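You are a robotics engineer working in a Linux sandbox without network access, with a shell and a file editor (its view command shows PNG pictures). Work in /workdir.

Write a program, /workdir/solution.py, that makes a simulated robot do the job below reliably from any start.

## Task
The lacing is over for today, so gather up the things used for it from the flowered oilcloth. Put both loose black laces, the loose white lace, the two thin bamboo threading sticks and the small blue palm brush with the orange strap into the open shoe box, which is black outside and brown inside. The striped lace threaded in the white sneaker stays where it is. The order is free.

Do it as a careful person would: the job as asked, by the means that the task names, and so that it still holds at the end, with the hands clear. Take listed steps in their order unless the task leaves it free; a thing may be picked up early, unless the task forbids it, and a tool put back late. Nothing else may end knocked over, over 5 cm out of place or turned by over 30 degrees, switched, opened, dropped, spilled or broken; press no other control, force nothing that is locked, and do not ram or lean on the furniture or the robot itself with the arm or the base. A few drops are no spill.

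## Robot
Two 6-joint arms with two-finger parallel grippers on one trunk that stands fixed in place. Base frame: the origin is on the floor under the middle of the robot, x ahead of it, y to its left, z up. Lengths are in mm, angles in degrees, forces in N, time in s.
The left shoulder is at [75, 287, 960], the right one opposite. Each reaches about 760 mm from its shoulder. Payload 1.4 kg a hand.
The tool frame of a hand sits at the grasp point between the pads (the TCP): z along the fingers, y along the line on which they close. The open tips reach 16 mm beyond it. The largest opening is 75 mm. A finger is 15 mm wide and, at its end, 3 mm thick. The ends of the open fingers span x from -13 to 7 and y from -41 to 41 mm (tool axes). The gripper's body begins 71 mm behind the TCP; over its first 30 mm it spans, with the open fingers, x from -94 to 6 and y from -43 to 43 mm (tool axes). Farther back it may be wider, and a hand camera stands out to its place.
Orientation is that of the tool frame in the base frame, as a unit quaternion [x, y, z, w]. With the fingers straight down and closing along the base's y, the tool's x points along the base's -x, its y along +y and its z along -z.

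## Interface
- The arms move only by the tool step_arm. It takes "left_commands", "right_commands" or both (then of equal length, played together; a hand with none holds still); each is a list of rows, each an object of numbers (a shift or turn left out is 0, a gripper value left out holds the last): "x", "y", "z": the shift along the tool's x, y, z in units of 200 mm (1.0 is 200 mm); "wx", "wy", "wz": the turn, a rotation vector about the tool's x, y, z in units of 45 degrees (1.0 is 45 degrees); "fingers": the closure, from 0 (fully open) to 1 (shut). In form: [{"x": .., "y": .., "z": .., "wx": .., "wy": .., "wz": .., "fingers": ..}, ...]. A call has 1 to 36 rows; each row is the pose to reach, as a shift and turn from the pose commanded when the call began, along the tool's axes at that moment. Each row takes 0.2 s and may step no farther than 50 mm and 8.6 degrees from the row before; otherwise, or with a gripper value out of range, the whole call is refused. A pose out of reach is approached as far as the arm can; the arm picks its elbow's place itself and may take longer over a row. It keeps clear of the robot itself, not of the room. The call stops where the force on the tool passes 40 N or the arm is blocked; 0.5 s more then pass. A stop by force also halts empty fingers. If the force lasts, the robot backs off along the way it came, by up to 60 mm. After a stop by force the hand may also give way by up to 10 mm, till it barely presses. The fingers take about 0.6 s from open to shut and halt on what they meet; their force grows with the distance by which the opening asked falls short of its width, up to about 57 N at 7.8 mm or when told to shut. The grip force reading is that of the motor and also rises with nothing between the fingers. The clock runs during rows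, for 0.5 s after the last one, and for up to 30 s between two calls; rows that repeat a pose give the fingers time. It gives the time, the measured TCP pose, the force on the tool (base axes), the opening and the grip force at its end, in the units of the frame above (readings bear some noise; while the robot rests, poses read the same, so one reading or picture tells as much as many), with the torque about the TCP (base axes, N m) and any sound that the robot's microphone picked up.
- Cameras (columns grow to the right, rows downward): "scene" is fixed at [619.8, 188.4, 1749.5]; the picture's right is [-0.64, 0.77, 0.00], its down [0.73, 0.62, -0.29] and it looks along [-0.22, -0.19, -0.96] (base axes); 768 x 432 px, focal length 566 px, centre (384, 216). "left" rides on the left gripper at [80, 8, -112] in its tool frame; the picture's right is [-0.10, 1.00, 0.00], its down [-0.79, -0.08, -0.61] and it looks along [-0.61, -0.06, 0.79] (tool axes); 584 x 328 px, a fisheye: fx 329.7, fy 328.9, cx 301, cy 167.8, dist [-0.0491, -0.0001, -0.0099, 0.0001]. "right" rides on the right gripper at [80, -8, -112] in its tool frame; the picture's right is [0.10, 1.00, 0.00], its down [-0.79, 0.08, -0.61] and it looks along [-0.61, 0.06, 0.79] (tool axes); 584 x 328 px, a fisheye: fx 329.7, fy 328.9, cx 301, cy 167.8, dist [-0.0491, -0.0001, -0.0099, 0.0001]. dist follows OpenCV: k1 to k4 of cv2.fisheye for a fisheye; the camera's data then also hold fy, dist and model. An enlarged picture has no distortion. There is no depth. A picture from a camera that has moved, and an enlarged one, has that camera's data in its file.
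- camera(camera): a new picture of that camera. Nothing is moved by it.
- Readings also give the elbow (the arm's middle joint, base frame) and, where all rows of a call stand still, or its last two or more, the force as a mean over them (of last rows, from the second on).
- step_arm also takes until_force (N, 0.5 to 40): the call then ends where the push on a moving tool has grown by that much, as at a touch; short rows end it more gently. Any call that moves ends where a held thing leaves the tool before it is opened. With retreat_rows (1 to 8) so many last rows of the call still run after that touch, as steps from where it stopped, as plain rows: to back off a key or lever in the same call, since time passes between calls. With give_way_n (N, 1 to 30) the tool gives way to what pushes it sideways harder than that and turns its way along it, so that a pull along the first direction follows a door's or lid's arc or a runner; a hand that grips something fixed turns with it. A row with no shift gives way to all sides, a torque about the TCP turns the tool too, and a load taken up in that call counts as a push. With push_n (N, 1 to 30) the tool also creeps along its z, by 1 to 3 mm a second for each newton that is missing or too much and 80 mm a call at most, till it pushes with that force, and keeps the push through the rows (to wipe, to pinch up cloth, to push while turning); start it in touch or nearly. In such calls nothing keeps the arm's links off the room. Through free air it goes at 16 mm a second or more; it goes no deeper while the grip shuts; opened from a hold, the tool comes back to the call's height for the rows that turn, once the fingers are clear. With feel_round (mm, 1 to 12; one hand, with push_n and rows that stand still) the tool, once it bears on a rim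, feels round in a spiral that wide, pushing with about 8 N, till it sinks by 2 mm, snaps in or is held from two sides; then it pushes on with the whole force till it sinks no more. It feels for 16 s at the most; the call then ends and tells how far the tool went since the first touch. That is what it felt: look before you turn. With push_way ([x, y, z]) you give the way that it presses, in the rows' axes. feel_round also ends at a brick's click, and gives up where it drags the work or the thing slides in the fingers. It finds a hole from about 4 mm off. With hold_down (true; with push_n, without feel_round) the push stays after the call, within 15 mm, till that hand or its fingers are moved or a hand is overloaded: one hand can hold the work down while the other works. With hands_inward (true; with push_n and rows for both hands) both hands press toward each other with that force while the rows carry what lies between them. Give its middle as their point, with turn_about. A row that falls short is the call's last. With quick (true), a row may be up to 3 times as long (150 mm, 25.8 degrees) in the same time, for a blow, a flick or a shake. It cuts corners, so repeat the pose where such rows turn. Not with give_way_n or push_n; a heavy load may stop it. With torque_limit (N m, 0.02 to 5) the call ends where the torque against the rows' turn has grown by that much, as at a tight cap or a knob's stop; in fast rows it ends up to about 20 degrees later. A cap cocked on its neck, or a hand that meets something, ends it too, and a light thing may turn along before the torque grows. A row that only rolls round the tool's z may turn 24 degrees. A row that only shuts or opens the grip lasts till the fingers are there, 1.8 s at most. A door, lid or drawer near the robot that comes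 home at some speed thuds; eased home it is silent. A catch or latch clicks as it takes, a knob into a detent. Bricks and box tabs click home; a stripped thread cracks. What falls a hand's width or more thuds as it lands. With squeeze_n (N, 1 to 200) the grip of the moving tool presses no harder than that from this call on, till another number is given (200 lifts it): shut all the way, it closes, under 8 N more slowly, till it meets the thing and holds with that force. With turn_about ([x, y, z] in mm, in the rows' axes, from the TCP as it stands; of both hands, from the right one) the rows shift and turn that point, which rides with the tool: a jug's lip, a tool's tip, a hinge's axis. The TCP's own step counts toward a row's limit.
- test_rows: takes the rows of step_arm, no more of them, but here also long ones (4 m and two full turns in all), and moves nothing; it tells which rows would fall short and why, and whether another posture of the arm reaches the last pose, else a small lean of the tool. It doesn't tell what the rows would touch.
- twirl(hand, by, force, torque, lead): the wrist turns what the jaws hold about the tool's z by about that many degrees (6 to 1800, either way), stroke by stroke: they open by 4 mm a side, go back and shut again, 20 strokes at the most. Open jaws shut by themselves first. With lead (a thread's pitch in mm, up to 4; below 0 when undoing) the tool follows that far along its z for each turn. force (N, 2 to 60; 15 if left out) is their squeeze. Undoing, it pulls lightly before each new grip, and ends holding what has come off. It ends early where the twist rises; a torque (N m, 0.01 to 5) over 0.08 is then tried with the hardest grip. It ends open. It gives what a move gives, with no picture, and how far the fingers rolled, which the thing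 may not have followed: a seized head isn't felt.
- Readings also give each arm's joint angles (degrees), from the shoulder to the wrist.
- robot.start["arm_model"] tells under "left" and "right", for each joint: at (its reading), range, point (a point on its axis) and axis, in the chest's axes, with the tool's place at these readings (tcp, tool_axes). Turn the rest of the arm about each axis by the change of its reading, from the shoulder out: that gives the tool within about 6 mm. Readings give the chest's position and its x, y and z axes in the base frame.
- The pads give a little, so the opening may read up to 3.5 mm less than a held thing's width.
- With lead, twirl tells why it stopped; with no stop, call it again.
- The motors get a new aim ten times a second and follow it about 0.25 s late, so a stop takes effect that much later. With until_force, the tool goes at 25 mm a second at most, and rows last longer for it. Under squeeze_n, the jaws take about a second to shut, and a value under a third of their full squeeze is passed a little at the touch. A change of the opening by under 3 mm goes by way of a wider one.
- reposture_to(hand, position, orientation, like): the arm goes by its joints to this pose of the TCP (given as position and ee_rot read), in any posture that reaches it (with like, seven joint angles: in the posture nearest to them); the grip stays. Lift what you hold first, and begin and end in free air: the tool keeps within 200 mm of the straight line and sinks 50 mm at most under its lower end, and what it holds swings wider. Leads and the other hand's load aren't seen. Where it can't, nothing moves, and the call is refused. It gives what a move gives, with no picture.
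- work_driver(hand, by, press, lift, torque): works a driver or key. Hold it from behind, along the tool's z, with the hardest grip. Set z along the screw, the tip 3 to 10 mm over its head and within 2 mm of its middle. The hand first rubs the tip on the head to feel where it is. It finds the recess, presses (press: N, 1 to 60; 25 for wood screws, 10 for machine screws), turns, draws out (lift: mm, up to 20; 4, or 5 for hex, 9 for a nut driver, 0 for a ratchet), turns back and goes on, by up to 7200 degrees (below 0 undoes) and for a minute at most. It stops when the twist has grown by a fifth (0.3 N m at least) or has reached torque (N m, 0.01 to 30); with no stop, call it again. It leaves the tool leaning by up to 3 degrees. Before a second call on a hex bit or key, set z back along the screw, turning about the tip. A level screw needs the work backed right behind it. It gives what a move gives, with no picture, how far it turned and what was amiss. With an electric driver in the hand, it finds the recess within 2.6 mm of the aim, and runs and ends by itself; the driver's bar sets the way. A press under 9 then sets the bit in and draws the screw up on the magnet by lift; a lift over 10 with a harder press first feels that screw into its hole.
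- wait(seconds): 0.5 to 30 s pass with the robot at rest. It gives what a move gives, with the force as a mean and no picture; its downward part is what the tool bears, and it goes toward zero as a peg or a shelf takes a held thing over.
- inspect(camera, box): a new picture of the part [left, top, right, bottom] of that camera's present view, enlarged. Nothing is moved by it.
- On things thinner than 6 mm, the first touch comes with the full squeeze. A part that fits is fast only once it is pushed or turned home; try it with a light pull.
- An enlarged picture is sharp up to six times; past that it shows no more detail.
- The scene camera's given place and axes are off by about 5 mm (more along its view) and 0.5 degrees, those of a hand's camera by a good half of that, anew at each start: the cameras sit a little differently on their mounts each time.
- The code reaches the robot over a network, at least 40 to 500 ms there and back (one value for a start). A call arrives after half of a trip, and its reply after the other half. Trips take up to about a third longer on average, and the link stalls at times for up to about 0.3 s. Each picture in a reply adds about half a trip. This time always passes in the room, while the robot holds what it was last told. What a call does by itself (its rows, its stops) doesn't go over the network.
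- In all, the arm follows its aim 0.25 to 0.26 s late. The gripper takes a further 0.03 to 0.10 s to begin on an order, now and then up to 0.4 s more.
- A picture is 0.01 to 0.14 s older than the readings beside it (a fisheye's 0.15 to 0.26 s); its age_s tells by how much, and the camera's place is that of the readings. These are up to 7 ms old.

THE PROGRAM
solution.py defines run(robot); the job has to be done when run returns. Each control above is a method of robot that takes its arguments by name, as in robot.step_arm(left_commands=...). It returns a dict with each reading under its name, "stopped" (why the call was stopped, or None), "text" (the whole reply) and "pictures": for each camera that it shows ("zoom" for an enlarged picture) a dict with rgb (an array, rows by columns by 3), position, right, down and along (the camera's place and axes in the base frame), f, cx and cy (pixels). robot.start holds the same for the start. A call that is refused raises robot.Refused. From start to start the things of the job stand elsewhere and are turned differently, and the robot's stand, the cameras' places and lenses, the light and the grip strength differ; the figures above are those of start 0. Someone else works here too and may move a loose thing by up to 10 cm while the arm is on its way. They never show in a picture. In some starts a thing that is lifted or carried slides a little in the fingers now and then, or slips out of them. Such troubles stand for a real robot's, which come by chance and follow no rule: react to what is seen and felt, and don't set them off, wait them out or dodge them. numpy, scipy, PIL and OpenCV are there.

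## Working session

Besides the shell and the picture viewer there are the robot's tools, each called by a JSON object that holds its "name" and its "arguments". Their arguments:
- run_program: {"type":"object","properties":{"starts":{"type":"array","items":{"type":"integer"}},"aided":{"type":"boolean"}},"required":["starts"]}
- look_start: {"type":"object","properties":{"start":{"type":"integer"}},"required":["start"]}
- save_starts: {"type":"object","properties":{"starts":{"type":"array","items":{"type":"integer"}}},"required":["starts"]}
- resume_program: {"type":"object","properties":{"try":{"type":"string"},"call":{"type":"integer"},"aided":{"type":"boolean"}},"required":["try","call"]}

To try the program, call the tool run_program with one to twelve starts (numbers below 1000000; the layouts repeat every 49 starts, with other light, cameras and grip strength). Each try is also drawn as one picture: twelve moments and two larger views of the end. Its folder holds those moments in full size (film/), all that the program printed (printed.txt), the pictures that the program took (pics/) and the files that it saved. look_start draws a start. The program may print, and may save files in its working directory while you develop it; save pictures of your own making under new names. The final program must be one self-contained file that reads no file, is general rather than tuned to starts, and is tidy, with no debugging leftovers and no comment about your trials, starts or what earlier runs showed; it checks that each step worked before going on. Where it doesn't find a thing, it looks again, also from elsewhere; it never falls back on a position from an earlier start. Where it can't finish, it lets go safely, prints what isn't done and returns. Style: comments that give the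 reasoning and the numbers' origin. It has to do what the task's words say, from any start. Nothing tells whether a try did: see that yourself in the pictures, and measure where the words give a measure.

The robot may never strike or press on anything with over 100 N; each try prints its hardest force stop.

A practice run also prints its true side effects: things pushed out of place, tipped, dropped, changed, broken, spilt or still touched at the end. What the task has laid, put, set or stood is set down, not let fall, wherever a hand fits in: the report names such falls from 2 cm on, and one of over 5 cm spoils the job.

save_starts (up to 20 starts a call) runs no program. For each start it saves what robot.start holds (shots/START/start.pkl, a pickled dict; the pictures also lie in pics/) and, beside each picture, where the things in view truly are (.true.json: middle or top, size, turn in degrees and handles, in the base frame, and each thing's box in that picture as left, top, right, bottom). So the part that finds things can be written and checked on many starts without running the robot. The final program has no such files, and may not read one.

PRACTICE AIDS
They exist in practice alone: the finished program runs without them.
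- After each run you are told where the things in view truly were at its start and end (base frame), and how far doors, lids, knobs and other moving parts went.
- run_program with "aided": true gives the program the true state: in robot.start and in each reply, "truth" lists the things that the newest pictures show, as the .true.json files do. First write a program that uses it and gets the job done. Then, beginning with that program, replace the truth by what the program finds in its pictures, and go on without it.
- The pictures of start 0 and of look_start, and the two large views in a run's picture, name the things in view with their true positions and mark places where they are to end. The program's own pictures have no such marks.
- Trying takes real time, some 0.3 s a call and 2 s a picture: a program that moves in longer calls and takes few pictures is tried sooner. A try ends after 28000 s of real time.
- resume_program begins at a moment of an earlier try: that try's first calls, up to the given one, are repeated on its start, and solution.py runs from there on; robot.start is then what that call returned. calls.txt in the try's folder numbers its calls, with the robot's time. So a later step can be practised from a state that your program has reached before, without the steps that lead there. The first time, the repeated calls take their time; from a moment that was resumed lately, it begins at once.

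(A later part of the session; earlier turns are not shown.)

```bash
cd /workdir; cat src/a_head.py src/b_pictures.py src/c_box.py
```

```text
"""Gather the laces, the threading sticks and the palm brush into the shoe box.

The scene camera gives a map of the oilcloth, and all places are reckoned in that map. The
arms' readings are off by millimetres and degrees, so before each grasp the hand's camera is
located against the cloth's flowers, and the thing is found anew in that same picture.
Lengths are in mm and angles in degrees.
"""
import cv2
import numpy as np
from scipy import ndimage
from scipy.optimize import least_squares, minimize
from scipy.spatial.transform import Rotation

# The sizes of the furniture and of the things, as measured on them.
TABLE = 720.0
RIM = TABLE + 116
BOX_HALF = np.array([155.5, 95.5])
WALL = 3.0
BRUSH_SIZE = (82.0, 50.0, 29.0)
STICK_LENGTHS = (170, 115)
CORD = 4.0  # the thickness of a stick, and nearly that of a lace

# The map has a pixel a millimetre, rows along x and columns along y, and covers the arms' reach.
ORIGIN = np.array([170.0, -480.0])
SHAPE = (680, 960)
GRID = np.dstack(np.indices(SHAPE)).astype(np.float32) + ORIGIN.astype(np.float32)

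# Heights of the fingertips: just clear of the rim, and clear of it even with the worst reading (25 mm off).
CLEAR = RIM + 35
TRAVEL = RIM + 65

OPENING = 75.0
TIP = np.array([1.0, 0.0, 16.0])  # the middle of the fingers' ends in the tool frame
CAMERA = np.array([80.0, 0.0, -112.0])
UP = np.array([0.0, 0.0, 1.0])
DOWN = np.diag([-1.0, 1.0, -1.0])  # the tool's axes with the fingers straight down


class Setback(Exception):
    """A step did not work; the job goes on with a new look."""


def heading(angle):
    angle = np.radians(angle)
    return np.stack([np.cos(angle), np.sin(angle)], -1)


def bearing(vector):
    return np.degrees(np.arctan2(vector[..., 1], vector[..., 0]))


def wrap(angle, period=360):
    return (angle + period / 2) % period - period / 2


def at_height(xy, z):
    xy = np.asarray(xy, float)
    return np.concatenate([xy, np.broadcast_to(np.asarray(z, float)[..., None], xy.shape[:-1] + (1,))], -1)


def combinations(*values):
    """All combinations of the values, as one flat array for each."""
    return [grid.ravel() for grid in np.meshgrid(*values, indexing="ij")]


def tool_axes(yaw, pitch, lean=0.0):
    """Fingers down, then pitched forward about the closing line, leant so that this line slopes, and yawed."""
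    angles = np.stack(np.broadcast_arrays(yaw, lean, -np.asarray(pitch)), -1)
    return Rotation.from_euler("ZXY", angles, degrees=True).as_matrix() @ DOWN


# ---------------------------------------------------------------- pictures

def blur(image, sigma):
    return cv2.GaussianBlur(image.astype(np.float32), (0, 0), sigma).reshape(image.shape)


def disc(radius):
    return cv2.getStructuringElement(cv2.MORPH_ELLIPSE, (2 * radius + 1,) * 2)


def grow(mask, radius):
    """The mask widened by so many pixels, or narrowed if the number is negative."""
    step = cv2.dilate if radius > 0 else cv2.erode
    return step(mask.astype(np.uint8), disc(abs(radius))) > 0


def hull_mask(pixels, shape):
    """The convex hull of points given as (column, row)."""
    mask = np.zeros(shape, np.uint8)
    cv2.fillConvexPoly(mask, cv2.convexHull(np.clip(np.round(pixels), -9999, 9999).astype(np.int32)), 1)
    return mask > 0


def sample(image, xy):
    """A map's values at points of the base frame; 0 off the map."""
    return ndimage.map_coordinates(image, np.moveaxis(xy - ORIGIN, -1, 0), np.float32, order=1)


def blobs(mask, least):
    """The mask's connected parts with at least so many pixels, the largest first."""
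    _, labels, stats, _ = cv2.connectedComponentsWithStats(mask.astype(np.uint8))
    areas = stats[1:, cv2.CC_STAT_AREA]
    return [labels == k + 1 for k in np.argsort(-areas) if areas[k] >= least]


class Picture:
    """An enlarged picture, which is free of distortion, with its camera's place."""

    def __init__(self, data):
        # In logarithms, shade and exposure shift all channels alike; the 10 tames the grain in the dark.
        self.log = np.log(data["rgb"].astype(np.float32) + 10)
        self.usable = np.ones(self.log.shape[:2], bool)
        self.position = np.array(data["position"], float)
        self.axes = Rotation.from_matrix(np.c_[data["right"], data["down"], data["along"]]).as_matrix()
        self.lens = np.array([[data["f"], 0, data["cx"] - 0.5], [0, data["f"], data["cy"] - 0.5], [0, 0, 1]])

    def project(self, points):
        rays = (points - self.position) @ self.axes @ self.lens.T
        return rays[..., :2] / np.maximum(rays[..., 2:], 1.0)

    def top(self, z=TABLE):
        """The picture as seen from above, true to scale for what lies at height z."""
        plane = self.axes.T @ np.c_[[0, 1, 0], [1, 0, 0], at_height(ORIGIN, z) - self.position]
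        flags = cv2.INTER_LINEAR | cv2.WARP_INVERSE_MAP
        pixels_a_mm = self.lens[0, 0] / max(self.position[2] - z, 50)
        log = blur(self.log, max(0.4 * pixels_a_mm, 0.5))
        log, usable = (cv2.warpPerspective(image, self.lens @ plane, SHAPE[::-1], flags=flags)
                       for image in (log, self.usable.astype(np.float32)))
        # Beyond 60 degrees from the vertical a picture is too much foreshortened.
        offset = GRID - self.position[:2].astype(np.float32)
        steep = cv2.magnitude(offset[..., 0], offset[..., 1]) < 1.75 * (self.position[2] - z)
        ahead = offset @ self.axes[:2, 2] + (z - self.position[2]) * self.axes[2, 2] > 0
        return Top(log, (usable > 0.99) & steep & ahead, self.position.copy())


class Top:
    """A view from above: log colours, where they are known, and the place they were seen from."""

    def __init__(self, log, seen, eye):
        self.log, self.seen, self.eye = log, seen, eye
        self.light = log.mean(2)
        self.pink = log[..., 0] - log[..., 1]
        self.yellow = log[..., 1] - log[..., 2]

    def smooth(self, image, sigma):
        return blur(image * self.seen, sigma) / (blur(self.seen, sigma) + 1e-4)

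    def pattern(self):
        """The cloth's print: colour detail of 1 to 6 mm, which shade and colour cast leave alone."""
        return np.dstack([(self.smooth(c, 1) - self.smooth(c, 6)) * self.seen for c in (self.pink, self.yellow)])

    def without(self, mask):
        return Top(self.log, self.seen & ~mask, self.eye)


def stitch(pictures, z):
    """One view from overlapping tiles; each has its own exposure, so they are faded into each other."""
    total, weights = 0, 1e-6
    for picture in pictures:
        top = picture.top(z)
        weight = np.minimum(cv2.distanceTransform(top.seen.astype(np.uint8), cv2.DIST_L2, 3), 25) ** 2
        total, weights = total + top.log * weight[..., None], weights + weight
    return Top(total / weights[..., None], weights > 0.5, pictures[0].position)


def match_patches(view, pattern, reach):
    """Pairs of places: where 36 mm patches of the view seem to lie, and where the map has them."""
    own, half, found = view.pattern(), 18, []
    whole = cv2.blur(view.seen.astype(np.float32), (2 * half + 1,) * 2) > 0.9
    edge = half + reach
    step = int(np.clip(np.sqrt(whole.sum() / 200), 8, 24))
    for i, j in np.argwhere(whole[edge:-edge:step, edge:-edge:step]) * step + edge:
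        patch = own[i - half:i + half + 1, j - half:j + half + 1]
        if patch.std() < 0.006:  # bare cloth
            continue
        fit = cv2.matchTemplate(pattern[i - edge:i + edge + 1, j - edge:j + edge + 1], patch, cv2.TM_CCOEFF_NORMED)
        a, b = np.unravel_index(fit.argmax(), fit.shape)
        if fit[a, b] > 0.55 and 0 < min(a, b) and max(a, b) < 2 * reach:
            peak = [0.5 * (low - high) / (low + high - 2 * mid - 1e-9)
                    for low, mid, high in (fit[a - 1:a + 2, b], fit[a, b - 1:b + 2])]
            found.append([(i, j), (i + a - reach + peak[0], j + b - reach + peak[1])])
    return np.reshape(found, (-1, 2, 2)) + ORIGIN


def locate(picture, tcp, error, pattern, box):
    """Fit the hand's pose error (a shift, and a turn about the TCP) so that its picture falls on the map.

    Returns the error, or None if too few patches agree; the picture's camera is corrected by it, or
    by the error known before.
    """
    position, axes, known = picture.position, picture.axes, error

    def correct(error):
        turn = Rotation.from_rotvec(error[3:], degrees=True).as_matrix()
        picture.position, picture.axes = tcp + error[:3] + turn @ (position - tcp), turn @ axes

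    def misses(error):
        correct(error)
        ways = rays @ picture.axes.T
        return (picture.position + ways * (TABLE - picture.position[2]) / ways[:, 2:])[:, :2] - pairs[:, 1]

    def cost(error):
        # The weak pull to the known error settles what a small patch of cloth leaves open.
        return np.r_[misses(error).ravel(), (error - known) / [10, 10, 10, 3, 3, 3]]

    # 6 degrees at 250 mm plus both cameras' errors make up to 45 mm; each round narrows the search.
    for reach, scales in ((45, (8, 3, 1)), (10, (2, 0.7)), (4, (0.7,))):
        correct(error)
        pairs = match_patches(picture.top().without(box.hides(picture.position)), pattern, reach)
        if len(pairs) < 8:
            break
        rays = (at_height(pairs[:, 0], TABLE) - picture.position) @ picture.axes
        for scale in scales:
            error = least_squares(cost, error, loss="cauchy", f_scale=scale).x
    else:
        agree = np.linalg.norm(misses(error), axis=1) < 1.2
        if agree.sum() >= 20 and agree.mean() > 0.5:
            return error
    correct(known)
    return None


# ---------------------------------------------------------------- the box

class Box:
    def __init__(self, centre, yaw):
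        self.centre, self.yaw = np.array(centre, float), yaw
        self.axes = heading(np.array([yaw, yaw + 90]))

    def place(self, local):
        return self.centre + local @ self.axes

    def corners(self, margin=0.0):
        return self.place((BOX_HALF + margin) * [[1, 1], [1, -1], [-1, -1], [-1, 1]])

    def outside(self, xy):
        """The distance from the walls' outer faces, negative within them."""
        beyond = np.abs((xy - self.centre) @ self.axes.T) - BOX_HALF
        return np.linalg.norm(np.maximum(beyond, 0), axis=-1) + np.minimum(beyond.max(-1), 0)

    def clearance(self, points, inside):
        """The least distance to the walls, for sets of points that come down inside or outside them."""
        level = self.outside(points[..., :2])
        level, above = -level - WALL if inside else level, points[..., 2] - RIM
        return np.where((level > 0) & (above > 0), np.hypot(level, above), np.maximum(level, above)).min(-1)

    def hides(self, eye, foot=3):
        """The part of the table that the box covers or hides from this place, with a margin at its foot and rim."""
        spread = (eye[2] - TABLE) / max(eye[2] - RIM, 10)
        outline = np.r_[self.corners(foot), eye[:2] + (self.corners(3) - eye[:2]) * spread]
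        return hull_mask((outline - ORIGIN)[:, ::-1], SHAPE)

    def walls(self):
        """For each wall: the ends of its inner face, and the heading that leads out through it."""
        corners = self.corners(-WALL)
        return [(corners[[k, (k + 1) % 4]], self.yaw - 90 * k) for k in range(4)]


class RimView:
    """The scene at the rim's height, where the box's brown inside is a rectangle of known size."""

    def __init__(self, view):
        brown = view.pink + view.yellow
        brown = np.where(view.seen, brown - np.median(brown[view.seen]), 0)
        self.brown, self.light, self.seen = blur(np.clip(brown, -0.2, 0.6), 1.2), blur(view.light, 1.2), view.seen

    def support(self, box):
        """The share of the rim that shows: as a step in brightness where it is lit, and in colour where it is not."""
        normals = np.repeat([[1, 0], [-1, 0], [0, 1], [0, -1]], 40, axis=0)
        edge = (normals + np.tile(np.linspace(-0.92, 0.92, 40), 4)[:, None] * np.abs(normals[:, ::-1])) * BOX_HALF
        places = box.place(edge + np.array([-3.5, 1.5])[:, None, None] * normals)
        brown, light = sample(self.brown, places), sample(self.light, places)
        step = np.maximum(brown[0] - brown[1], 0) / 0.3 + np.abs(light[0] - light[1]) * (brown[0] > brown[1] - 0.05)
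        return (np.tanh(step) * (sample(self.seen, places[1]) > 0.99)).mean()

    def find_box(self):
        small = cv2.resize(self.brown, None, fx=0.25, fy=0.25, interpolation=cv2.INTER_AREA)
        offsets = (np.dstack(np.indices((101, 101))) - 50) * 4.0
        guesses = []
        for yaw in range(0, 180, 4):
            level = Box((0, 0), yaw).outside(offsets)
            inner, outer = (-18 < level) & (level < 0), (0 < level) & (level < 12)
            fit = cv2.filter2D(small, -1, (inner / inner.sum() - outer / outer.sum()).astype(np.float32))
            guesses.append((fit.max(), *(ORIGIN + 4 * np.array(np.unravel_index(fit.argmax(), fit.shape)) + 1.5), yaw))

        def refine(start):
            simplex = start + np.r_[np.zeros((1, 3)), np.diag([4, 4, 1.5])]
            pose = minimize(lambda pose: -self.support(Box(pose[:2], pose[2])), start, method="Nelder-Mead",
                            options={"initial_simplex": simplex, "xatol": 0.05}).x
            return Box(pose[:2], pose[2])

        box = max((refine(np.array(guess[1:])) for guess in sorted(guesses)[-6:]), key=self.support)
        # An arm may hide up to half of the outline.
        return box if self.support(box) > 0.45 else None


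def strands_at_rim(view, ends, outward):
    """Where, in a view at the rim's height, grey or white strands run up to a wall's edge across the brown inside."""
    line = np.linspace(*ends, int(np.linalg.norm(ends[1] - ends[0])))[2:-2]
    depths = np.arange(-9.0, 16)
    places = line[:, None] - depths[:, None] * heading(outward)
    known = (sample(view.seen, places) > 0.99).all(1)
    if known.sum() < 60:
        return np.zeros((0, 2))
    line = line[known]
    brown, light = (sample(view.smooth(image, 0.7), places[known]) for image in (view.pink + view.yellow, view.light))
    # The rim and the laces are neutral, which takes out the camera's colour cast; lit cardboard is 0.2 browner.
    brown -= np.percentile(np.median(brown, 0), 10)
    # The wall's edge is the straight line along which the brown begins.
    rows, tinged = np.arange(len(line)), np.clip(brown, 0, 0.2)
    edges = np.linspace(*combinations(np.arange(2, 18), np.arange(2, 18)), len(line)).T.round().astype(int)
    edge = edges[(tinged[rows, edges + 1] - tinged[rows, edges - 1]).mean(1).argmax()]
    brown, light = (ndimage.uniform_filter1d(strip[rows, edge + 3], 2) for strip in (brown, light))
    brown_beside, light_beside = (ndimage.grey_closing(profile, 41, mode="mirror") for profile in (brown, light))
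    note('   rim', round(outward), edge[[0, -1]], round(float((brown / np.maximum(brown_beside, 0.1)).min()), 2))
    # Overexposed cardboard loses its colour, but then a black strand is much darker.
    return line[np.where(brown_beside > 0.12, brown < 0.45 * brown_beside, light < light_beside - 0.6)]
```

```bash
cd /workdir; cat src/d_things.py
```

```text
# ---------------------------------------------------------------- the things on the cloth

def usual(view, image, size):
    """The median of the surroundings: what the bare cloth looks like there, in light or shade."""
    known = view.seen.astype(np.uint8)
    if not known.any():
        return image
    nearest = ndimage.distance_transform_edt(known[::4, ::4] == 0, return_distances=False, return_indices=True)
    small = ndimage.median_filter(cv2.blur(image, (3, 3))[::4, ::4][tuple(nearest)], size // 8 * 2 + 1)
    return cv2.resize(small, SHAPE[::-1], interpolation=cv2.INTER_LINEAR)


def find_cloth(view, box):
    """The oilcloth: the rectangle round the chain of pink flowers that surrounds the box."""
    pattern = view.pattern()
    bright = view.light > np.percentile(view.light[view.seen], 90) - 0.7
    flowers = grow(grow((pattern[..., 0] > 0.025) & (pattern[..., 1] < 0.005) & bright & grow(view.seen, -4), -1), 1)
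    chain = blobs(grow(flowers, 40) | (box.outside(GRID) < 60), 1)[0]
    places = GRID[flowers & chain]
    return ((GRID >= places.min(0) - 4) & (GRID <= places.max(0) + 4)).all(2)


def find_sneaker(view):
    """The sneaker's surroundings: 160 mm round its eyelets, the only strong yellow on the table."""
    strong = (blur(view.yellow, 0.7) > 0.8) & (np.abs(blur(view.pink, 0.7)) < 0.15) & view.seen
    strong &= view.light > usual(view, view.light, 72) - 1
    for group in blobs(grow(strong, 20), 1)[:1]:
        if len(blobs(strong & group, 10)) >= 3:
            return np.linalg.norm(GRID - GRID[strong & group].mean(0), axis=2) < 160
    return np.zeros(SHAPE, bool)


def blue_parts(view):
    """Deep blue: red is little more than half of blue."""
    return (blur(view.pink + view.yellow, 1) < -0.55) & view.seen


def orange_parts(view):
    """Strong orange: red is over twice blue, and well over green."""
    return (blur(view.pink + view.yellow, 1) > 0.75) & (blur(view.pink, 1) > 0.2) & view.seen


def bristle_parts(view):
    """The underside of the brush: white tufts in a square grid, 7.2 mm apart, which make two crossing waves."""
    detail, waves = (view.light - view.smooth(view.light, 3)) * view.seen, []
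    for yaw in range(0, 180, 10):
        phase = GRID @ (heading(yaw) * 2 * np.pi / 7.2).astype(np.float32)
        waves.append(cv2.magnitude(*(blur(detail * wave(phase), 5) for wave in (np.cos, np.sin))))
    # The tufts cover 3000 pixels with waves of 0.2 and more; crossing laces pass 0.09 on 300 pixels at most.
    return np.any([np.zeros(SHAPE, bool)] + blobs(np.minimum(waves[:9], waves[9:]).max(0) > 0.09, 700), 0)


def brush_parts(view):
    return blue_parts(view) | orange_parts(view) | bristle_parts(view)


def yellow_parts(view):
    yellow = view.smooth(view.yellow, 1)
    return (cv2.morphologyEx(yellow, cv2.MORPH_TOPHAT, disc(5)) > 0.06) & view.seen


def white_cords(view):
    """White lace: thin lines that are lighter than their own shadows, and bluer than the cream cloth."""
    pink, warm = blur(view.pink, 1), blur(view.pink + view.yellow, 1)
    # The print's lilacs are bluer too, but they are also pinker.
    cool = (usual(view, warm, 72) - warm > 0.03) & (pink - usual(view, pink, 72) < 0.015)
    raised = cv2.morphologyEx(blur(view.light, 0.7), cv2.MORPH_TOPHAT, disc(4)) > 0.12
    pale = view.light > usual(view, view.light, 72) - 0.6
    return cool & raised & pale & grow(view.seen, -4) & ~grow(blue_parts(view), 6)


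def black_cords(view):
    """Black lace: lines and bundles under 19 mm wide with less than 0.4 of the light beside them, or 0.55 in shade."""
    light = np.where(view.seen, blur(view.light, 0.7), 0).astype(np.float32)
    beside = cv2.morphologyEx(light, cv2.MORPH_CLOSE, disc(9))
    dark = beside - light > np.interp(beside, [4, 5], [0.6, 0.9])
    # Shade on the cloth is warmer than the cloth, and the lace is not.
    warm = blur(view.pink + view.yellow, 1)
    return dark & view.seen & (warm < usual(view, warm, 72) + 0.2) & ~grow(blue_parts(view), 6)


def bunches(cords, least):
    """Cord pixels in groups that hang together, each of at least so many pixels, the largest first."""
    groups = [cords & blob for blob in blobs(grow(cords, 3), least)]
    return sorted((group for group in groups if group.sum() >= least), key=np.sum, reverse=True)


def distance_to_line(points, ends):
    way = ends[1] - ends[0]
    share = np.clip((points - ends[0]) @ way / (way @ way), 0, 1)
    return np.linalg.norm(points - ends[0] - share[..., None] * way, axis=-1)


class Thing:
    """Something that goes into the box; each kind sets the figures that differ."""

    height = 3.0  # above the table, of what the cameras see of it
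    slack, overlap = 3, 0.75  # it still lies there if this share of it shows within so many mm
    floor, margin = TABLE, 5.0  # the height of the fingertips at the grasp, and the hand's least distance to the box
    squeeze, press = 200, 0.0  # the full grip; and how much lower the hand aims while the fingers close
    held = (0.8, 40.0)  # what the opening may read with it between the fingers
    enough = 70.0  # the length that has to show for a try, if no view shows it whole
    release = OPENING
    hang, trail = 15.0, 0.0  # how far it may reach below the fingertips; and how far a loose strand may
    most_lean = 12.5  # leant farther, the upper finger passes over it
    rest = 7.0  # how high over the box's floor it is let go; the located hand may be 5 mm lower than it seems
    bulk = 8.0  # what it costs to bring the fingers down on it, once it lies in the box

    def __init__(self, mask):
        self.mask, self.points = mask, GRID[mask].astype(float)
        self.middle = self.points.mean(0)

    def outline(self, grip):
        """Points round it as it lies, from where it is gripped."""
        return cv2.convexHull(self.points.astype(np.float32))[:, 0] - grip

    def lies_in(self, view):
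        """Whether the view shows it where it was found; if little of that place is in view, it is taken to."""
        place = self.mask & grow(view.seen, -6)
        return place.sum() < 0.15 * self.mask.sum() or grow(self.shows(view), self.slack)[place].mean() > self.overlap


class Brush(Thing):
    name, shows = "blue palm brush", staticmethod(brush_parts)
    height, held, most_lean, bulk = 19.0, (22.0, 66.0), 17.5, 40.0

    def __init__(self, mask):
        super().__init__(mask)
        spread, axes = np.linalg.eigh(np.cov(self.points.T))
        # An oval's length is 3.8 times its points' deviation along it.
        self.yaw, (self.width, self.length) = bearing(axes[:, 1]), 3.8 * np.sqrt(spread)
        self.whole = abs(self.length - BRUSH_SIZE[0]) < 12 and abs(self.width - BRUSH_SIZE[1]) < 9

    def grips(self, _):
        """Rows of x, y, yaw, opening and cost. It is longer than the opening, so it is taken more or less across."""
        found = []
        for shift, turn in zip(*combinations(np.arange(-20, 21, 10), np.arange(-30, 31, 10))):
            place, side = self.middle + shift * heading(self.yaw), heading(self.yaw + turn + 90)
            # Up to the brush's height a finger is some 24 mm wide, and it needs 5 mm of room to come down.
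            across = (self.points - place)[np.abs((self.points - place) @ heading(self.yaw + turn)) < 12] @ side
            if np.ptp(across) < OPENING - 10:
                middle = place + side * (across.min() + across.max()) / 2
                found.append([*middle, self.yaw + turn, OPENING, 1.2 * abs(turn) + 1.2 * abs(shift)])
        return np.reshape(found, (-1, 5))


class Stick(Thing):
    name, shows = "bamboo stick", staticmethod(yellow_parts)
    height, width, held, enough, release, hang = CORD / 2, CORD, (1.8, 9.0), 85.0, 24.0, 50.0
    squeeze = 20  # the full grip can shoot it out from the fingertips
    bulk = 60.0  # lying on laces, it flips if a finger presses on its end

    def __init__(self, ends, reach, score):
        """It shows between the ends; hidden or lying over yellow print, it may go on as far as the reach."""
        super().__init__(distance_to_line(GRID, ends) < 1.5)
        self.ends, self.reach, self.score = ends, reach, score
        self.yaw, self.length = bearing(ends[1] - ends[0]), np.linalg.norm(ends[1] - ends[0])
        self.middle = np.r_[ends, reach].mean(0)
        self.whole = score > 55 and np.linalg.norm(reach[1] - reach[0]) < STICK_LENGTHS[0] + 45

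    def outline(self, grip):
        return self.reach - grip

    def grips(self, _):
        """It weighs so little that it can be taken off its middle, where that keeps the hand from the box."""
        return np.array([[*self.middle + shift * heading(self.yaw), self.yaw, 18, abs(shift) / 2]
                         for shift in (-24, -12, 0, 12, 24)])


class Lace(Thing):
    whole, yaw, slack, overlap, hang = True, 0.0, 6, 0.6, 150.0
    rest = 16.0  # by then most of it lies on the floor
    squeeze = 20  # a harder pinch squeezes strands out from between the pads
    press = 4.0  # a slightly tilted hand has to follow the cloth as it closes, or it loses the lowest strand

    def outline(self, grip):
        """Its loops droop when it is lifted, which draws them in."""
        return 0.8 * super().outline(grip)

    def grips(self, others):
        """Pinches across all strands near its middle, so that it hangs short, with the fingertips on free cloth."""
        own, ticks = blur(self.mask, 1), np.arange(-130.0, 131, 2)
        others, corners, found = grow(others & ~grow(self.mask, 4), 3), super().outline(0), []
        for yaw in range(0, 180, 15):
            places = self.middle + ticks[:, None, None] * heading(yaw) + ticks[:, None] * heading(yaw + 90)
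            cords, foreign = (cv2.blur(sample(image, places), (1, 9)) for image in (own, others))
            farthest = np.linalg.norm(places[:, :, None] - corners, axis=-1).max(-1)
            options = []
            for gap in (35, 48, 61, OPENING):
                beyond = np.abs(np.arange(-70, 71, 2)) - gap / 2
                # A strand makes two samples across. The weights are mm of hanging length.
                caught = ndimage.convolve1d(cords, (beyond < -4) / 2, mode="constant")
                missed = ndimage.convolve1d(cords, np.interp(beyond, [-7, -3, 8, 30], [0, 0.5, 0.5, 0]), mode="constant")
                fouled = ndimage.convolve1d(foreign, (beyond < 8) / 2, mode="constant")
                cost = farthest + 25 * missed + 60 * fouled - 10 * np.minimum(caught, 4) + 0.1 * gap + 999 * (caught < 1)
                options.append((cost, gap))
            for cost, gap in options:
                best = (cost == ndimage.minimum_filter(cost, 9)) & (cost < min(cost.min() + 40, 900))
                found += [[*place, yaw, gap, value] for place, value in zip(places[best], cost[best])]
        found = np.reshape(found, (-1, 5))
        return found[np.argsort(found[:, 4])[:80]]


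class WhiteLace(Lace):
    name, shows = "white lace", staticmethod(white_cords)
    height = 8.0


class BlackLace(Lace):
    name, shows = "black lace", staticmethod(black_cords)
    release = 55.0
    trail = 400.0  # a strand that escapes the pinch frees a whole turn of the hank


class Tail(Lace):
    """A strand that hangs over the rim. It is pinched just outside the wall, where it is still at the rim's height."""

    name, release, trail = "lace over the rim", 55.0, BlackLace.trail
    floor, margin, press, most_lean = RIM - 12, 1.5, 0.0, 5.0

    def __init__(self, place, outward):
        super().__init__(np.linalg.norm(GRID - place, axis=2) < 40)
        self.outward = outward

    def lies_in(self, view):
        return True

    def grips(self, _):
        """The fingers close along the wall, as near to it as they fit; a slanting strand may need a shifted try."""
        return np.array([[*self.middle + out * heading(self.outward) + shift * heading(self.outward + 90),
                          self.outward, OPENING, 2 * out + abs(shift) / 2]
                         for out in np.arange(10, 25, 2) for shift in (-22, 0, 22)])


def find_brushes(view):
    """Blue blobs of about the brush's size with the orange strap across them, or its bristles if it lies upturned."""
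    blue, orange, bristles, found = blue_parts(view), orange_parts(view), bristle_parts(view), []
    for blob in blobs(grow(grow(blue | bristles, 10), -10), 600):
        body = grow(grow((blue | orange | bristles) & grow(blob, 3), -1), 1)
        if (body & bristles).any() or (body & orange).sum() > 60 and (body & blue).sum() > 300:
            found.append(Brush(hull_mask(np.argwhere(body)[:, ::-1], SHAPE)))
    return [brush for brush in found if brush.length < BRUSH_SIZE[0] + 25]


def find_white_laces(view):
    """The coil shows 1600 pixels and more; glints along edges make under 600."""
    return [WhiteLace(bunch) for bunch in bunches(white_cords(view), 900)[:1]]


def find_black_laces(view):
    """A hank shows about 3000 pixels, and the free end of the sneaker's lace under 1500."""
    laces = []
    for bunch in bunches(black_cords(view), 1600):
        points = GRID[bunch]
        if len(points) < 4500:
            laces.append(BlackLace(bunch))
            continue
        # Two hanks that touch are parted into two compact halves, starting along their longest extent.
        way = np.linalg.eigh(np.cov(points.T))[1][:, 1]
        first = (points - points.mean(0)) @ way < 0
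        for _ in range(10):
            distances = [np.linalg.norm(points - points[part].mean(0), axis=1) for part in (first, ~first)]
            first = distances[0] < distances[1]
        for part in (first, ~first):
            mask = np.zeros(SHAPE, bool)
            mask[bunch] = part
            laces.append(BlackLace(bunches(mask, 1)[0]))
    return laces


def yellow_ridge(strips):
    """For rows of yellowness and light across lines: how much yellower each place is than 5 mm to both sides.

    A step in brightness, as at the table's edge, has a yellow fringe of up to 0.1, which is taken off.
    """
    yellow, light = strips[..., 0], strips[..., 1]
    fringe = 0.07 * np.minimum(np.abs(np.roll(light, 7, -1) - np.roll(light, -7, -1)), 1.2)
    return yellow - np.maximum(np.roll(yellow, 5, -1), np.roll(yellow, -5, -1)) - fringe


def trace_stick(layers, middle, yaw):
    """Fit a line to the ridge near this guess; gives the stick on it, if there is one."""
    along, across, first, last = np.arange(-200.0, 201), np.arange(-20.0, 21), 165, 236
    for _ in range(3):
        way, side = heading(yaw), heading(yaw + 90)
        places = middle + along[:, None, None] * way + across[:, None] * side
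        strips = cv2.blur(np.dstack([sample(layer, places) for layer in layers]), (1, 3))
        known = strips[:, 20, 2] > 0.99
        ridge = yellow_ridge(strips)[:, 19:22].max(1) * known
        # The ridge is 0.1 high where the picture is overexposed, and elsewhere 0.16 or more.
        level = np.clip(np.percentile(ridge[first:last], 75), 0.08, 0.16)
        # A ridge speaks for the stick, and a line no yellower than the cloth against it. A printed leaf says nothing.
        excess = strips[:, 19:22, 0].max(1) - ndimage.median_filter(np.percentile(strips[..., 0], 40, axis=1), 41)
        signs = (np.clip(2 * ridge / level - 0.5, 0, 1) - 2 * np.clip(2 - 3 * excess / level, 0, 1) - 0.1) * known
        total = np.r_[0, np.cumsum(signs)]
        last = np.argmax(total - np.minimum.accumulate(total))
        first = last - np.argmin(total[last::-1])
        if total[last] - total[first] < 30:
            return None
        core = strips[first:last, 17:24, 0]
        weights = np.maximum(core - core.mean(1, keepdims=True), 0) + 1e-6
        offsets = weights @ across[17:24] / weights.sum(1)
        slope, shift = np.polyfit(along[first:last], offsets, 1, w=np.maximum(signs[first:last], 0.01))
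        line = middle + along[:, None] * way + (shift + slope * along[:, None]) * side
        ends = line[[first, last - 1]]
        middle, yaw, half = ends.mean(0), bearing(ends[1] - ends[0]), (last - first) // 2
        first, last = 200 - half, 200 + half
    # Each way in which a stick of either length could lie there, with the signs summed over it.
    spans = np.array([(start, start + length) for length in STICK_LENGTHS for start in range(401 - length)])
    sums = total[spans[:, 1]] - total[spans[:, 0]]
    likely = spans[sums > sums.max() - 12]
    return Stick(ends, line[[likely.min(), likely.max()]], sums.max()) if sums.max() > 45 else None


def find_sticks(view):
    """Straight yellow lines; the print's yellow leaves are shorter than 35 mm."""
    if view.seen.sum() < 500:
        return []
    layers = [np.where(view.seen, view.smooth(image, 1), view.smooth(image, 4)) for image in (view.yellow, view.light)]
    layers.append(view.seen.astype(np.float32))
    places = GRID[view.seen]
    centre = (places.min(0) + places.max(0)) / 2
    half = int(np.linalg.norm(np.ptp(places, axis=0)) / 2) + 1
    stack, guesses = np.dstack(layers).astype(np.float32), []
    for yaw in range(0, 180, 3):
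        way, side = heading(yaw), heading(yaw + 90)
        corner = centre - half * (way + side)
        turned = cv2.warpAffine(stack, np.c_[side, 2 * way, corner - ORIGIN][::-1], (2 * half, half),
                                flags=cv2.INTER_LINEAR | cv2.WARP_INVERSE_MAP)
        ridge = np.clip(yellow_ridge(cv2.blur(turned, (1, 3))) / 0.08, -0.1, 1) * (turned[..., 2] > 0.99)
        score = cv2.blur(ridge, (1, 35))
        peaks = (score > 0.5) & (score == cv2.dilate(score, np.ones((31, 11))))
        guesses += [(corner + 2 * i * way + j * side, yaw) for i, j in np.argwhere(peaks)]
    sticks = []
    for stick in sorted(filter(None, (trace_stick(layers, *guess) for guess in guesses)), key=lambda stick: -stick.score):
        # Leaves in line with the end of a real stick make a false one that shares this end.
        if all((distance_to_line(stick.points, other.ends) < 4).mean() < 0.2 for other in sticks):
            sticks.append(stick)
    return sticks
```

```bash
cd /workdir; cat src/e_hand.py src/f_plans.py
```

```text
# ---------------------------------------------------------------- the hands

def block(low, high, spacing=14):
    """Points along the edges of a block."""
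    ticks = [np.linspace(a, b, int((b - a) / spacing) + 2) for a, b in zip(low, high)]
    points = np.stack(combinations(*ticks), -1)
    return points[(np.isclose(points, low) | np.isclose(points, high)).sum(1) >= 2]


def finger_outline(gap, side):
    """A finger in the tool frame, measured in pictures of it: a wedge that is flat toward the camera."""
    rings = [(z, -5 - 0.85 * (16 - z), 3 + 0.2 * (16 - z)) for z in range(16, -5, -4)]
    rings += [(-18, -35, 14), (-32, -50, 22), (-45, -72, 29), (-52, -94, 29), (-63, -94, 29)]
    return np.array([(x, side * (gap / 2 + y), z) for z, back, thick in rings
                     for x in (7, (7 + back) / 2, back) for y in (0, thick)], float)


def hand_outline(gap):
    """Points on the fingers, their rail, the motor, the camera on its stalk, and the wrist."""
    turn = heading(np.arange(0, 360, 30))
    rounds = [at_height(turn * radius + (-44, 0), z)
              for radius, z in ((30, -100), (30, -120), (50, -140), (72, -160), (72, -190))]
    return np.concatenate([finger_outline(gap, -1), finger_outline(gap, 1), block((-94, -44, -85), (6, 44, -63)),
                           block((-94, -16, -108), (-72, 16, -85)), block((-15, -13, -127), (70, 13, -117)),
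                           block((70, -25, -136), (102, 25, -106)), *rounds])


def carry_points(points, tips, axes):
    """Points of the tool frame in the base frame, for one pose or many."""
    return tips[..., None, :] + (points - TIP) @ np.swapaxes(axes, -1, -2)


def tip_drop(axes, gap):
    """How far the lowest corner of the fingertips, which are 12 x 3 mm, lies below their middle."""
    return 6 * np.abs(axes[..., 2, 0]) + (gap / 2 + 3) * np.abs(axes[..., 2, 1])


def wrist_axes(angles):
    """The tool's axes for rows of an arm's bearing, pitch, swing and roll."""
    bearings = Rotation.from_rotvec(angles[:, :1] * UP, degrees=True)
    return (bearings * Rotation.from_euler("YXZ", angles[:, 1:], degrees=True)).as_matrix() @ DOWN


class Hand:
    """One arm. Poses are given as the place of the fingertips and the tool's axes, both in the map."""

    ZOOM = [110, 0, 490, 190]  # the part of its camera's view from the cloth below it to the fingertips

    def __init__(self, robot, side):
        self.robot, self.side = robot, side
        self.sign = 1 if side == "left" else -1
        self.error = np.zeros(6)
        self.read(robot.start)
        self.aim = (self.tcp, self.tool)
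        self.asked, self.gripping = min(self.gap, OPENING), False  # the opening that the fingers were last told

        model = robot.start["arm_model"][side]
        base, shoulder, _, elbow, wrist, swing, _ = np.array(model["point"]) + robot.start["chest position"]
        tool, tcp = np.array(model["tool_axes"]), np.array(model["tcp"]) + robot.start["chest position"]
        normal = np.cross(model["axis"][5], model["axis"][1])
        drop = abs((swing - wrist) @ normal)
        self.base = base[:2]
        self.shoulder = (np.linalg.norm(shoulder[:2] - base[:2]), shoulder[2])
        self.links = (np.linalg.norm(elbow - shoulder), np.linalg.norm(wrist - elbow), drop)
        self.hub = tool @ (wrist + normal * ((swing - wrist) @ normal) - tcp)  # where the last two axes meet
        upper, fore = elbow - shoulder, wrist - elbow
        self.elbow_zero = model["at"][3] - np.degrees(np.arccos(upper @ fore / self.links[0] / self.links[1]))
        self.ranges = np.array(model["range"])[[1, 3, 4, 6]]

    def read(self, reply):
        self.tcp = np.array(reply[self.side + "_position"], float)
        self.tool = Rotation.from_quat(reply[self.side + "_ee_rot"]).as_matrix()
        self.gap, self.force = reply[self.side + "_finger_gap"], reply[self.side + "_force"]

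    def skew(self):
        return Rotation.from_rotvec(self.error[3:], degrees=True).as_matrix()

    @property
    def axes(self):
        return self.skew() @ self.tool

    @property
    def tips(self):
        return self.tcp + self.error[:3] + self.axes @ TIP

    def as_read(self, tips, axes):
        """What the readings will say when the hand truly has this pose."""
        return tips - axes @ TIP - self.error[:3], self.skew().T @ axes

    def posture(self, tcp, tool):
        """For poses as read: the arm's angles (bearing, pitch, swing, roll) and the room to its joints' ends."""
        hub = tcp + tool @ self.hub
        toward = hub[..., :2] - self.base
        turn = bearing(toward)
        local = Rotation.from_rotvec(-turn[..., None] * UP, degrees=True) * Rotation.from_matrix(tool @ DOWN)
        back, swing, roll = local.as_euler("YXZ", degrees=True).T
        upper, fore, drop = self.links
        out = np.linalg.norm(toward, axis=-1) + drop * np.sin(np.radians(back)) - self.shoulder[0]
        high = hub[..., 2] + drop * np.cos(np.radians(back)) - self.shoulder[1]
        bend = np.arccos(np.clip((out ** 2 + high ** 2 - upper ** 2 - fore ** 2) / (2 * upper * fore), -1, 1))
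        shoulder = np.degrees(np.arctan2(out, high) - np.arctan2(fore * np.sin(bend), upper + fore * np.cos(bend)))
        elbow = np.degrees(bend) + self.elbow_zero
        joints = np.stack([shoulder, elbow, 180 + back - shoulder - elbow, roll], -1)
        room = np.minimum(joints - self.ranges[:, 0], self.ranges[:, 1] - joints).min(-1)
        # A nearly straight elbow leaves no reach for corrections, and a wide swing locks the wrist.
        room = np.minimum(room, np.minimum(np.degrees(bend) - 15, 65 - np.abs(swing)))
        return np.stack([turn, back, swing, roll], -1), room

    def room(self, tips, axes):
        return self.posture(*self.as_read(tips, axes))[1]

    def play(self, poses, gaps=None, **options):
        """Run through poses as read, one a row; a stop by force, a block or a slip is a Setback."""
        gaps = np.full(len(poses), self.asked) if gaps is None else gaps
        for first in range(0, len(poses), 36):
            part, (start, axes) = poses[first:first + 36], self.aim
            rows = [np.r_[(tcp - start) @ axes / 200, Rotation.from_matrix(axes.T @ tool).as_rotvec(degrees=True) / 45,
                          1 - gap / OPENING] for (tcp, tool), gap in zip(part, gaps[first:])]
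            rows = [dict(zip(("x", "y", "z", "wx", "wy", "wz", "fingers"), map(float, row))) for row in rows]
            try:
                reply = self.robot.step_arm(**{self.side + "_commands": rows}, **options)
            except self.robot.Refused as refusal:
                raise Setback(f"the {self.side} arm refused a move: {refusal}") from None
            self.read(reply)
            # After a stop, or at the end of its reach, the arm's next rows count from where it is.
            at_limit = "out of reach" in reply["text"]
            self.aim = (self.tcp, self.tool) if reply["stopped"] or at_limit else part[-1]
            if reply["stopped"] or np.linalg.norm(self.tcp - part[-1][0]) > (15 if at_limit else 35):
                raise Setback(f"the {self.side} arm stopped: {reply['stopped'] or 'short of its goal'}")

    def path(self, start, end, step):
        """Rows between two poses as read: straight for the TCP, while the wrist's angles change evenly."""
        (first, first_room), (last, last_room) = self.posture(*start), self.posture(*end)
        share = np.linspace(0, 1, 41)[:, None]
        places, angles = start[0] + share * (end[0] - start[0]), first + share * (last - first)
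        # Where the wrist would come to its end midway, the fingers pitch outward by as much as it takes.
        options = angles[:, None] - np.arange(0, 31)[:, None] * [0, 1, 0, 0]
        room = self.posture(np.repeat(places, 31, 0), wrist_axes(options.reshape(-1, 4)))[1].reshape(-1, 31)
        angles = options[np.arange(41), np.minimum(room, min(first_room, last_room, 4) - 0.5).argmax(1)]
        # Easing in and out peaks at 1.57 times the mean pace; a row may turn 8.6 degrees.
        rows = np.maximum(np.linalg.norm(np.diff(places, axis=0), axis=1) / step, np.abs(np.diff(angles, axis=0)).sum(1) / 8)
        rows = np.r_[0, np.cumsum(rows + 1e-6)]
        moments = rows[-1] * (0.5 - 0.5 * np.cos(np.linspace(0, np.pi, int(1.57 * rows[-1]) + 2)[1:]))
        poses = np.array([np.interp(moments, rows, values) for values in np.c_[places, angles].T]).T
        return list(zip(poses[:, :3], wrist_axes(poses[:, 3:])))

    def move(self, *poses, step=45):
        """Go through the poses, and rest a row so that a picture taken next is not older than the move."""
        rows = [self.aim]
        for pose in poses:
            rows += self.path(rows[-1], self.as_read(*pose), step)
        self.play(rows[1:] + rows[-1:])

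    def eased(self, tips, axes):
        """This pose, pitched away from the shoulder as far as needed: high up, the wrist can't point straight down."""
        hinge = at_height(heading(bearing(tips[:2] - self.base) - 90), 0)
        turned = Rotation.from_rotvec(np.arange(0, 61, 2)[:, None] * hinge, degrees=True).as_matrix() @ axes
        return tips, turned[np.minimum(self.room(tips, turned), 4).argmax()]

    def highest(self, place, axes, height):
        """The eased pose over this place at that height, or as near below it as the arm reaches."""
        poses = [self.eased(at_height(place, z), axes) for z in np.arange(height, CLEAR, -20)]
        return next((pose for pose in poses if self.room(*pose) > 3), poses[-1])

    def nudge(self, shift):
        self.play(self.path(self.aim, (self.aim[0] + shift, self.aim[1]), 5))

    def settle(self, tips, axes, within):
        """Get there by the readings: the joints' friction leaves the arm up to 8 mm off, so aim beyond by as much.

        The height may stay 5 mm off, as turning back upward only winds up the friction.
        """
        tcp, tool = self.as_read(tips, axes)
        for _ in range(7):
            shift, turn = tcp - self.tcp, tool @ self.tool.T
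            shift[2] *= abs(shift[2]) > 5
            if np.linalg.norm(shift) < within and Rotation.from_matrix(turn).magnitude() < np.radians(1.5):
                return
            self.play(self.path(self.aim, (self.aim[0] + shift, turn @ self.aim[1]), 20))
            if np.linalg.norm(self.aim[0] - self.tcp) > 24:
                raise Setback(f"something is in the {self.side} hand's way")

    def sink(self, tips):
        """Go down to this place of the fingertips; True if the hand met something first.

        Friction alone holds the arm back now and then, and shows as up to 4 N. So it takes both signs to tell
        a touch: the arm stays put, and the force is higher than that, clearly so or for two steps. A tilted
        hand gives way at the wrist with little force, but falls behind by more than friction's 12 mm.
        """
        start, stuck, lag = self.tcp[2], 0, 0.0
        while self.tips[2] > tips[2]:
            before, going = self.tcp[2], self.tcp[2] < start - 3
            # Steering sideways while the fingers rest on something would drag it.
            self.nudge(at_height(0.5 * (tips - self.tips)[:2] * (stuck == 0 and lag < 5), -2.5))
            stuck = stuck + 1 if before - self.tcp[2] < 1 else 0
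            lag = max(lag + 2.5 - (before - self.tcp[2]), 0) * going
            if lag > 14 or stuck >= (1 if self.force[2] > 8 else 2 if going and self.force[2] > 4 else 9):
                return True
        return False

    def ease_off(self):
        """Lift until the fingers are just free: pressed on the box's floor, they would drag it as they open."""
        start = self.tcp[2]
        for _ in range(8):
            if self.tcp[2] < start + 1.5:
                self.nudge(3 * UP)

    def lowest(self):
        """The height of the lower fingertip."""
        return self.tips[2] - tip_drop(self.axes, self.gap)

    def open_to(self, gap):
        """The first row lasts until the fingers are there, and the second lets the thing come to rest."""
        self.asked, self.gripping = gap, False
        self.play([self.aim] * 2, squeeze_n=200)

    def grip(self, squeeze, press=0.0):
        """Shut the fingers; the last 12 mm go in steps, so that a thin thing is met gently."""
        gaps = np.minimum([12, 8, 4, 0, 0], self.asked)
        self.asked, self.gripping = 0.0, True
        self.play([(self.aim[0] - press * UP, self.aim[1])] * len(gaps), gaps, squeeze_n=squeeze)

    def holds(self):
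        """Shut on nothing, the opening reads 0; on a stick or a single strand it reads over 2."""
        return self.gripping and self.gap > 0.8

    def rise(self, height):
        """Straight up, the fingers first in their own attitude until they are above the rim."""
        place, axes = self.tips[:2], self.axes
        heights = [z for z in (min(CLEAR, height), height) if z > self.tips[2] + 5]
        if heights:
            self.move(*(self.eased(at_height(place, z), axes) for z in sorted(set(heights))), step=20)

    def travel(self, tips, axes, height=TRAVEL, step=45):
        """Up, across above the box's rim, and down to this pose."""
        self.rise(height)
        self.move(self.eased(at_height(tips[:2], max(height, tips[2])), axes), (tips, axes), step=step)

    def park(self):
        """Beside the table's near corner, where the arm hides nothing from the scene camera."""
        place = np.array([190.0, 430.0 * self.sign, 1000.0])
        if np.linalg.norm(self.tips - place) > 40:
            self.travel(place, tool_axes(45 * self.sign, 10))

    def picture(self):
        """The hand's view, without the part that its own fingers and their rail cover."""
        picture = Picture(self.robot.inspect(camera=self.side, box=self.ZOOM)["pictures"]["zoom"])
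        for part in (finger_outline(self.gap, -1), finger_outline(self.gap, 1), block((-94, -70, -75), (7, 70, -55))):
            covered = hull_mask(picture.project(self.tcp + part @ self.tool.T), picture.usable.shape)
            picture.usable &= ~grow(covered, 12)
        return picture


# ---------------------------------------------------------------- choosing poses

class Plan:
    def __init__(self, hand, tips, yaw, pitch, lean, gap, cost):
        self.hand, self.tips, self.gap, self.cost = hand, tips, gap, cost
        self.yaw, self.pitch, self.lean = yaw, pitch, lean
        self.axes = tool_axes(yaw, pitch, lean)
        self.floor = tips[2] + tip_drop(self.axes, gap)  # where the tips' middle is when their lowest corner touches

    def at(self, height):
        return at_height(self.tips[:2], height), self.axes


def cheapest(hands, tips, angles, gaps, cost, fits=None, shifts=(0,)):
    """The cheapest of the poses that a hand reaches, also from above and with the shifts, and that fits.

    Each joint keeps 5 degrees to its end, as the readings may prove that far off.
    """
    plans, order = [], np.argsort(cost, kind="stable")
    order = order[np.isfinite(cost[order])]
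    for hand in hands:
        for first in range(0, len(order), 400):
            part = order[first:first + 400]
            axes = tool_axes(*angles[part].T)
            above = at_height(tips[part, :2], np.maximum(tips[part, 2], CLEAR))
            good = np.all([hand.room(place + shift, axes) > 5 for place in (tips[part], above) for shift in shifts], 0)
            if fits and good.any():
                good[good] = fits(part[good], axes[good])
            if good.any():
                best = part[good.argmax()]
                plans.append(Plan(hand, tips[best], *angles[best], gaps[best], cost[best]))
                break
    return min(plans, key=lambda plan: plan.cost, default=None)


def plan_grasp(hands, box, thing, grips, failed=()):
    """The most upright way to one of the grips that keeps the hand from the box, unlike those that failed."""
    # After a miss, the hand leans no more than 7.5 degrees.
    most = min(thing.most_lean, 7.5) if failed else thing.most_lean
    row, flip, pitch, lean = combinations(np.arange(len(grips)), [0, 180], np.arange(-35, 41, 5),
                                          np.arange(-most, most + 1, 2.5))
    tips, yaw = at_height(grips[row, :2], thing.floor), grips[row, 2] + flip
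    outlines = np.array([hand_outline(gap) for gap in grips[:, 3]])

    def fits(part, axes):
        return box.clearance(carry_points(outlines[row[part]], tips[part], axes), inside=False) > thing.margin

    cost = grips[row, 4] + 0.7 * np.abs(pitch) + 3 * np.abs(lean)
    for plan in failed:
        cost += 25 * (np.linalg.norm(tips - plan.tips, axis=1) < 10) * (np.abs(wrap(yaw - plan.yaw)) < 20)
    return cheapest(hands, tips, np.c_[yaw, pitch, lean], grips[row, 3], cost, fits)


def plan_rake(hands, box, table, thing):
    """How to draw a stick or the brush sideways to where it can be gripped; gives the plan and the shift.

    The shut fingers go in edgewise behind a stick, leant so that only their tips come near the wall.
    Behind the brush they stand 36 mm apart, so that it doesn't turn.
    """
    if isinstance(thing, Lace):
        return None, None
    gap, turn, lead = (0.0, 0, 12.0) if isinstance(thing, Stick) else (36.0, 90, 18.0)
    outline = hand_outline(gap)
    outline = outline[outline[:, 2] < -10]
    for distance, side in zip(*combinations(np.arange(40, 161, 15), [90, -90])):
        way = heading(thing.yaw + side)
        shift, goal = distance * way, thing.middle + distance * way
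        if box.outside(thing.points + shift).min() < 8 or sample(table, goal[None])[0] < 30:
            continue
        # A shift that is 12 mm short must do as well.
        if not plan_grasp(hands, box, thing, thing.grips(None) + np.r_[shift - 12 * way, 0, 0, 0]):
            continue
        # The tips are 6 mm thick together, and may be 5 mm off. Where the gap is too narrow for that,
        # they nudge the box aside by the rest.
        behind = thing.width / 2 + np.clip(box.outside(thing.middle) - thing.width / 2 - 5, 10, lead)
        place = thing.middle - behind * way
        nudge = at_height(max(5 - box.outside(place), 0) * way, 0)
        flip, pitch, lean = combinations([0, 180], np.arange(-35, 51, 5), np.arange(-40, 41, 2.5))
        tips = np.tile(at_height(place, TABLE), (len(flip), 1))
        plan = cheapest(hands, tips, np.c_[thing.yaw + turn + flip, pitch, lean], np.full(len(flip), gap),
                        np.abs(pitch) + (1 + gap / 10) * np.abs(lean),
                        lambda part, axes: box.clearance(carry_points(outline, tips[part] + nudge, axes), False) > 5,
                        shifts=(0, at_height(shift + behind * way, 0)))
        if plan:
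            return plan, shift + (behind - thing.width / 2) * way
    return None, None


def plan_placing(grasp, box, table, thing, pile):
    """Where and how to lower the held thing into the box: level, clear of the walls, and beside the others."""
    # The pads turn what they grip square to them, so the lean of the grasp doesn't stay with it.
    load = at_height(thing.outline(grasp.tips[:2]), 0) @ tool_axes(grasp.yaw, grasp.pitch) + TIP
    turns = np.c_[tuple(combinations(box.yaw + np.arange(0, 360, 15), np.arange(-35, 41, 5), np.arange(-24, 25, 6)))]
    axes = tool_axes(*turns.T)
    heights = ((load - TIP) @ np.swapaxes(axes, 1, 2))[..., 2] * (0.1 if isinstance(thing, Lace) else 1)
    lift = np.maximum(-heights.min(1), tip_drop(axes, thing.release))
    fall = lift + heights.mean(1)
    turn_cost = 4 * fall + 0.5 * np.abs(turns[:, 1:]).sum(1) + 0.03 * np.abs(wrap(turns[:, 0] - grasp.yaw))

    spots = np.c_[tuple(combinations(np.arange(-105, 106, 15), np.arange(-48, 49, 8)))]
    # A box that stands out over the table's edge would tip if the hand pressed on that part.
    inland = sample(table, box.place(spots))
    spot_cost = np.where(inland > 40, 0.4 * np.maximum(80 - inland, 0), np.inf)
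    for points, bulk in pile:
        spot_cost += bulk * np.exp(-((spots[:, None] - points) ** 2).sum(2).min(1) / 35 ** 2)

    # What comes within 12 mm of the rim's height has to keep off the walls: by 8 mm, and better by 24.
    points = carry_points(np.r_[hand_outline(thing.release), load], at_height(np.zeros((len(axes), 2)), lift), axes)
    low = np.where(TABLE + WALL + points[..., 2:] < RIM + 12, points[..., :2] @ box.axes.T, 0)
    extent = np.maximum(low.max(1)[:, None] + spots, -low.min(1)[:, None] - spots)
    clearance = (BOX_HALF - WALL - extent).min(-1)
    turn, spot = np.nonzero((clearance > 8) & (fall < 18)[:, None])
    cost = turn_cost[turn] + spot_cost[spot] + 0.15 * np.maximum(24 - clearance[turn, spot], 0) ** 2
    tips = at_height(box.place(spots[spot]), TABLE + WALL + lift[turn])
    return cheapest([grasp.hand], tips, turns[turn], np.full(len(turn), thing.release), cost)


def plan_view(hands, point, along, sees):
    """A pose from which the hand's camera looks at a point, with its picture's long side along a heading.

    `sees` tells for places of the camera whether the box leaves the point in sight from there.
    """
    angles = np.c_[tuple(combinations(np.arange(0, 360, 15), np.arange(-30, 46, 5), np.arange(-20, 21, 10)))]
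    axes = tool_axes(*angles.T)
    sight = axes @ [-0.39, 0, 0.92]  # the middle of what the camera sees in front of the fingertips
    eye = point - (340 if point[2] < RIM else 270) * sight
    tips = eye + axes @ (TIP - CAMERA)
    cost = np.degrees(np.arccos(-sight[:, 2])) + 15 * np.abs(heading(angles[:, 0] - along)[:, 0])
    cost[~sees(eye[:, :2]) | (tips[:, 2] < TRAVEL) | (sight[:, 2] > -0.7)] = np.inf
    return cheapest(hands, tips, angles, np.full(len(cost), OPENING), cost)
```

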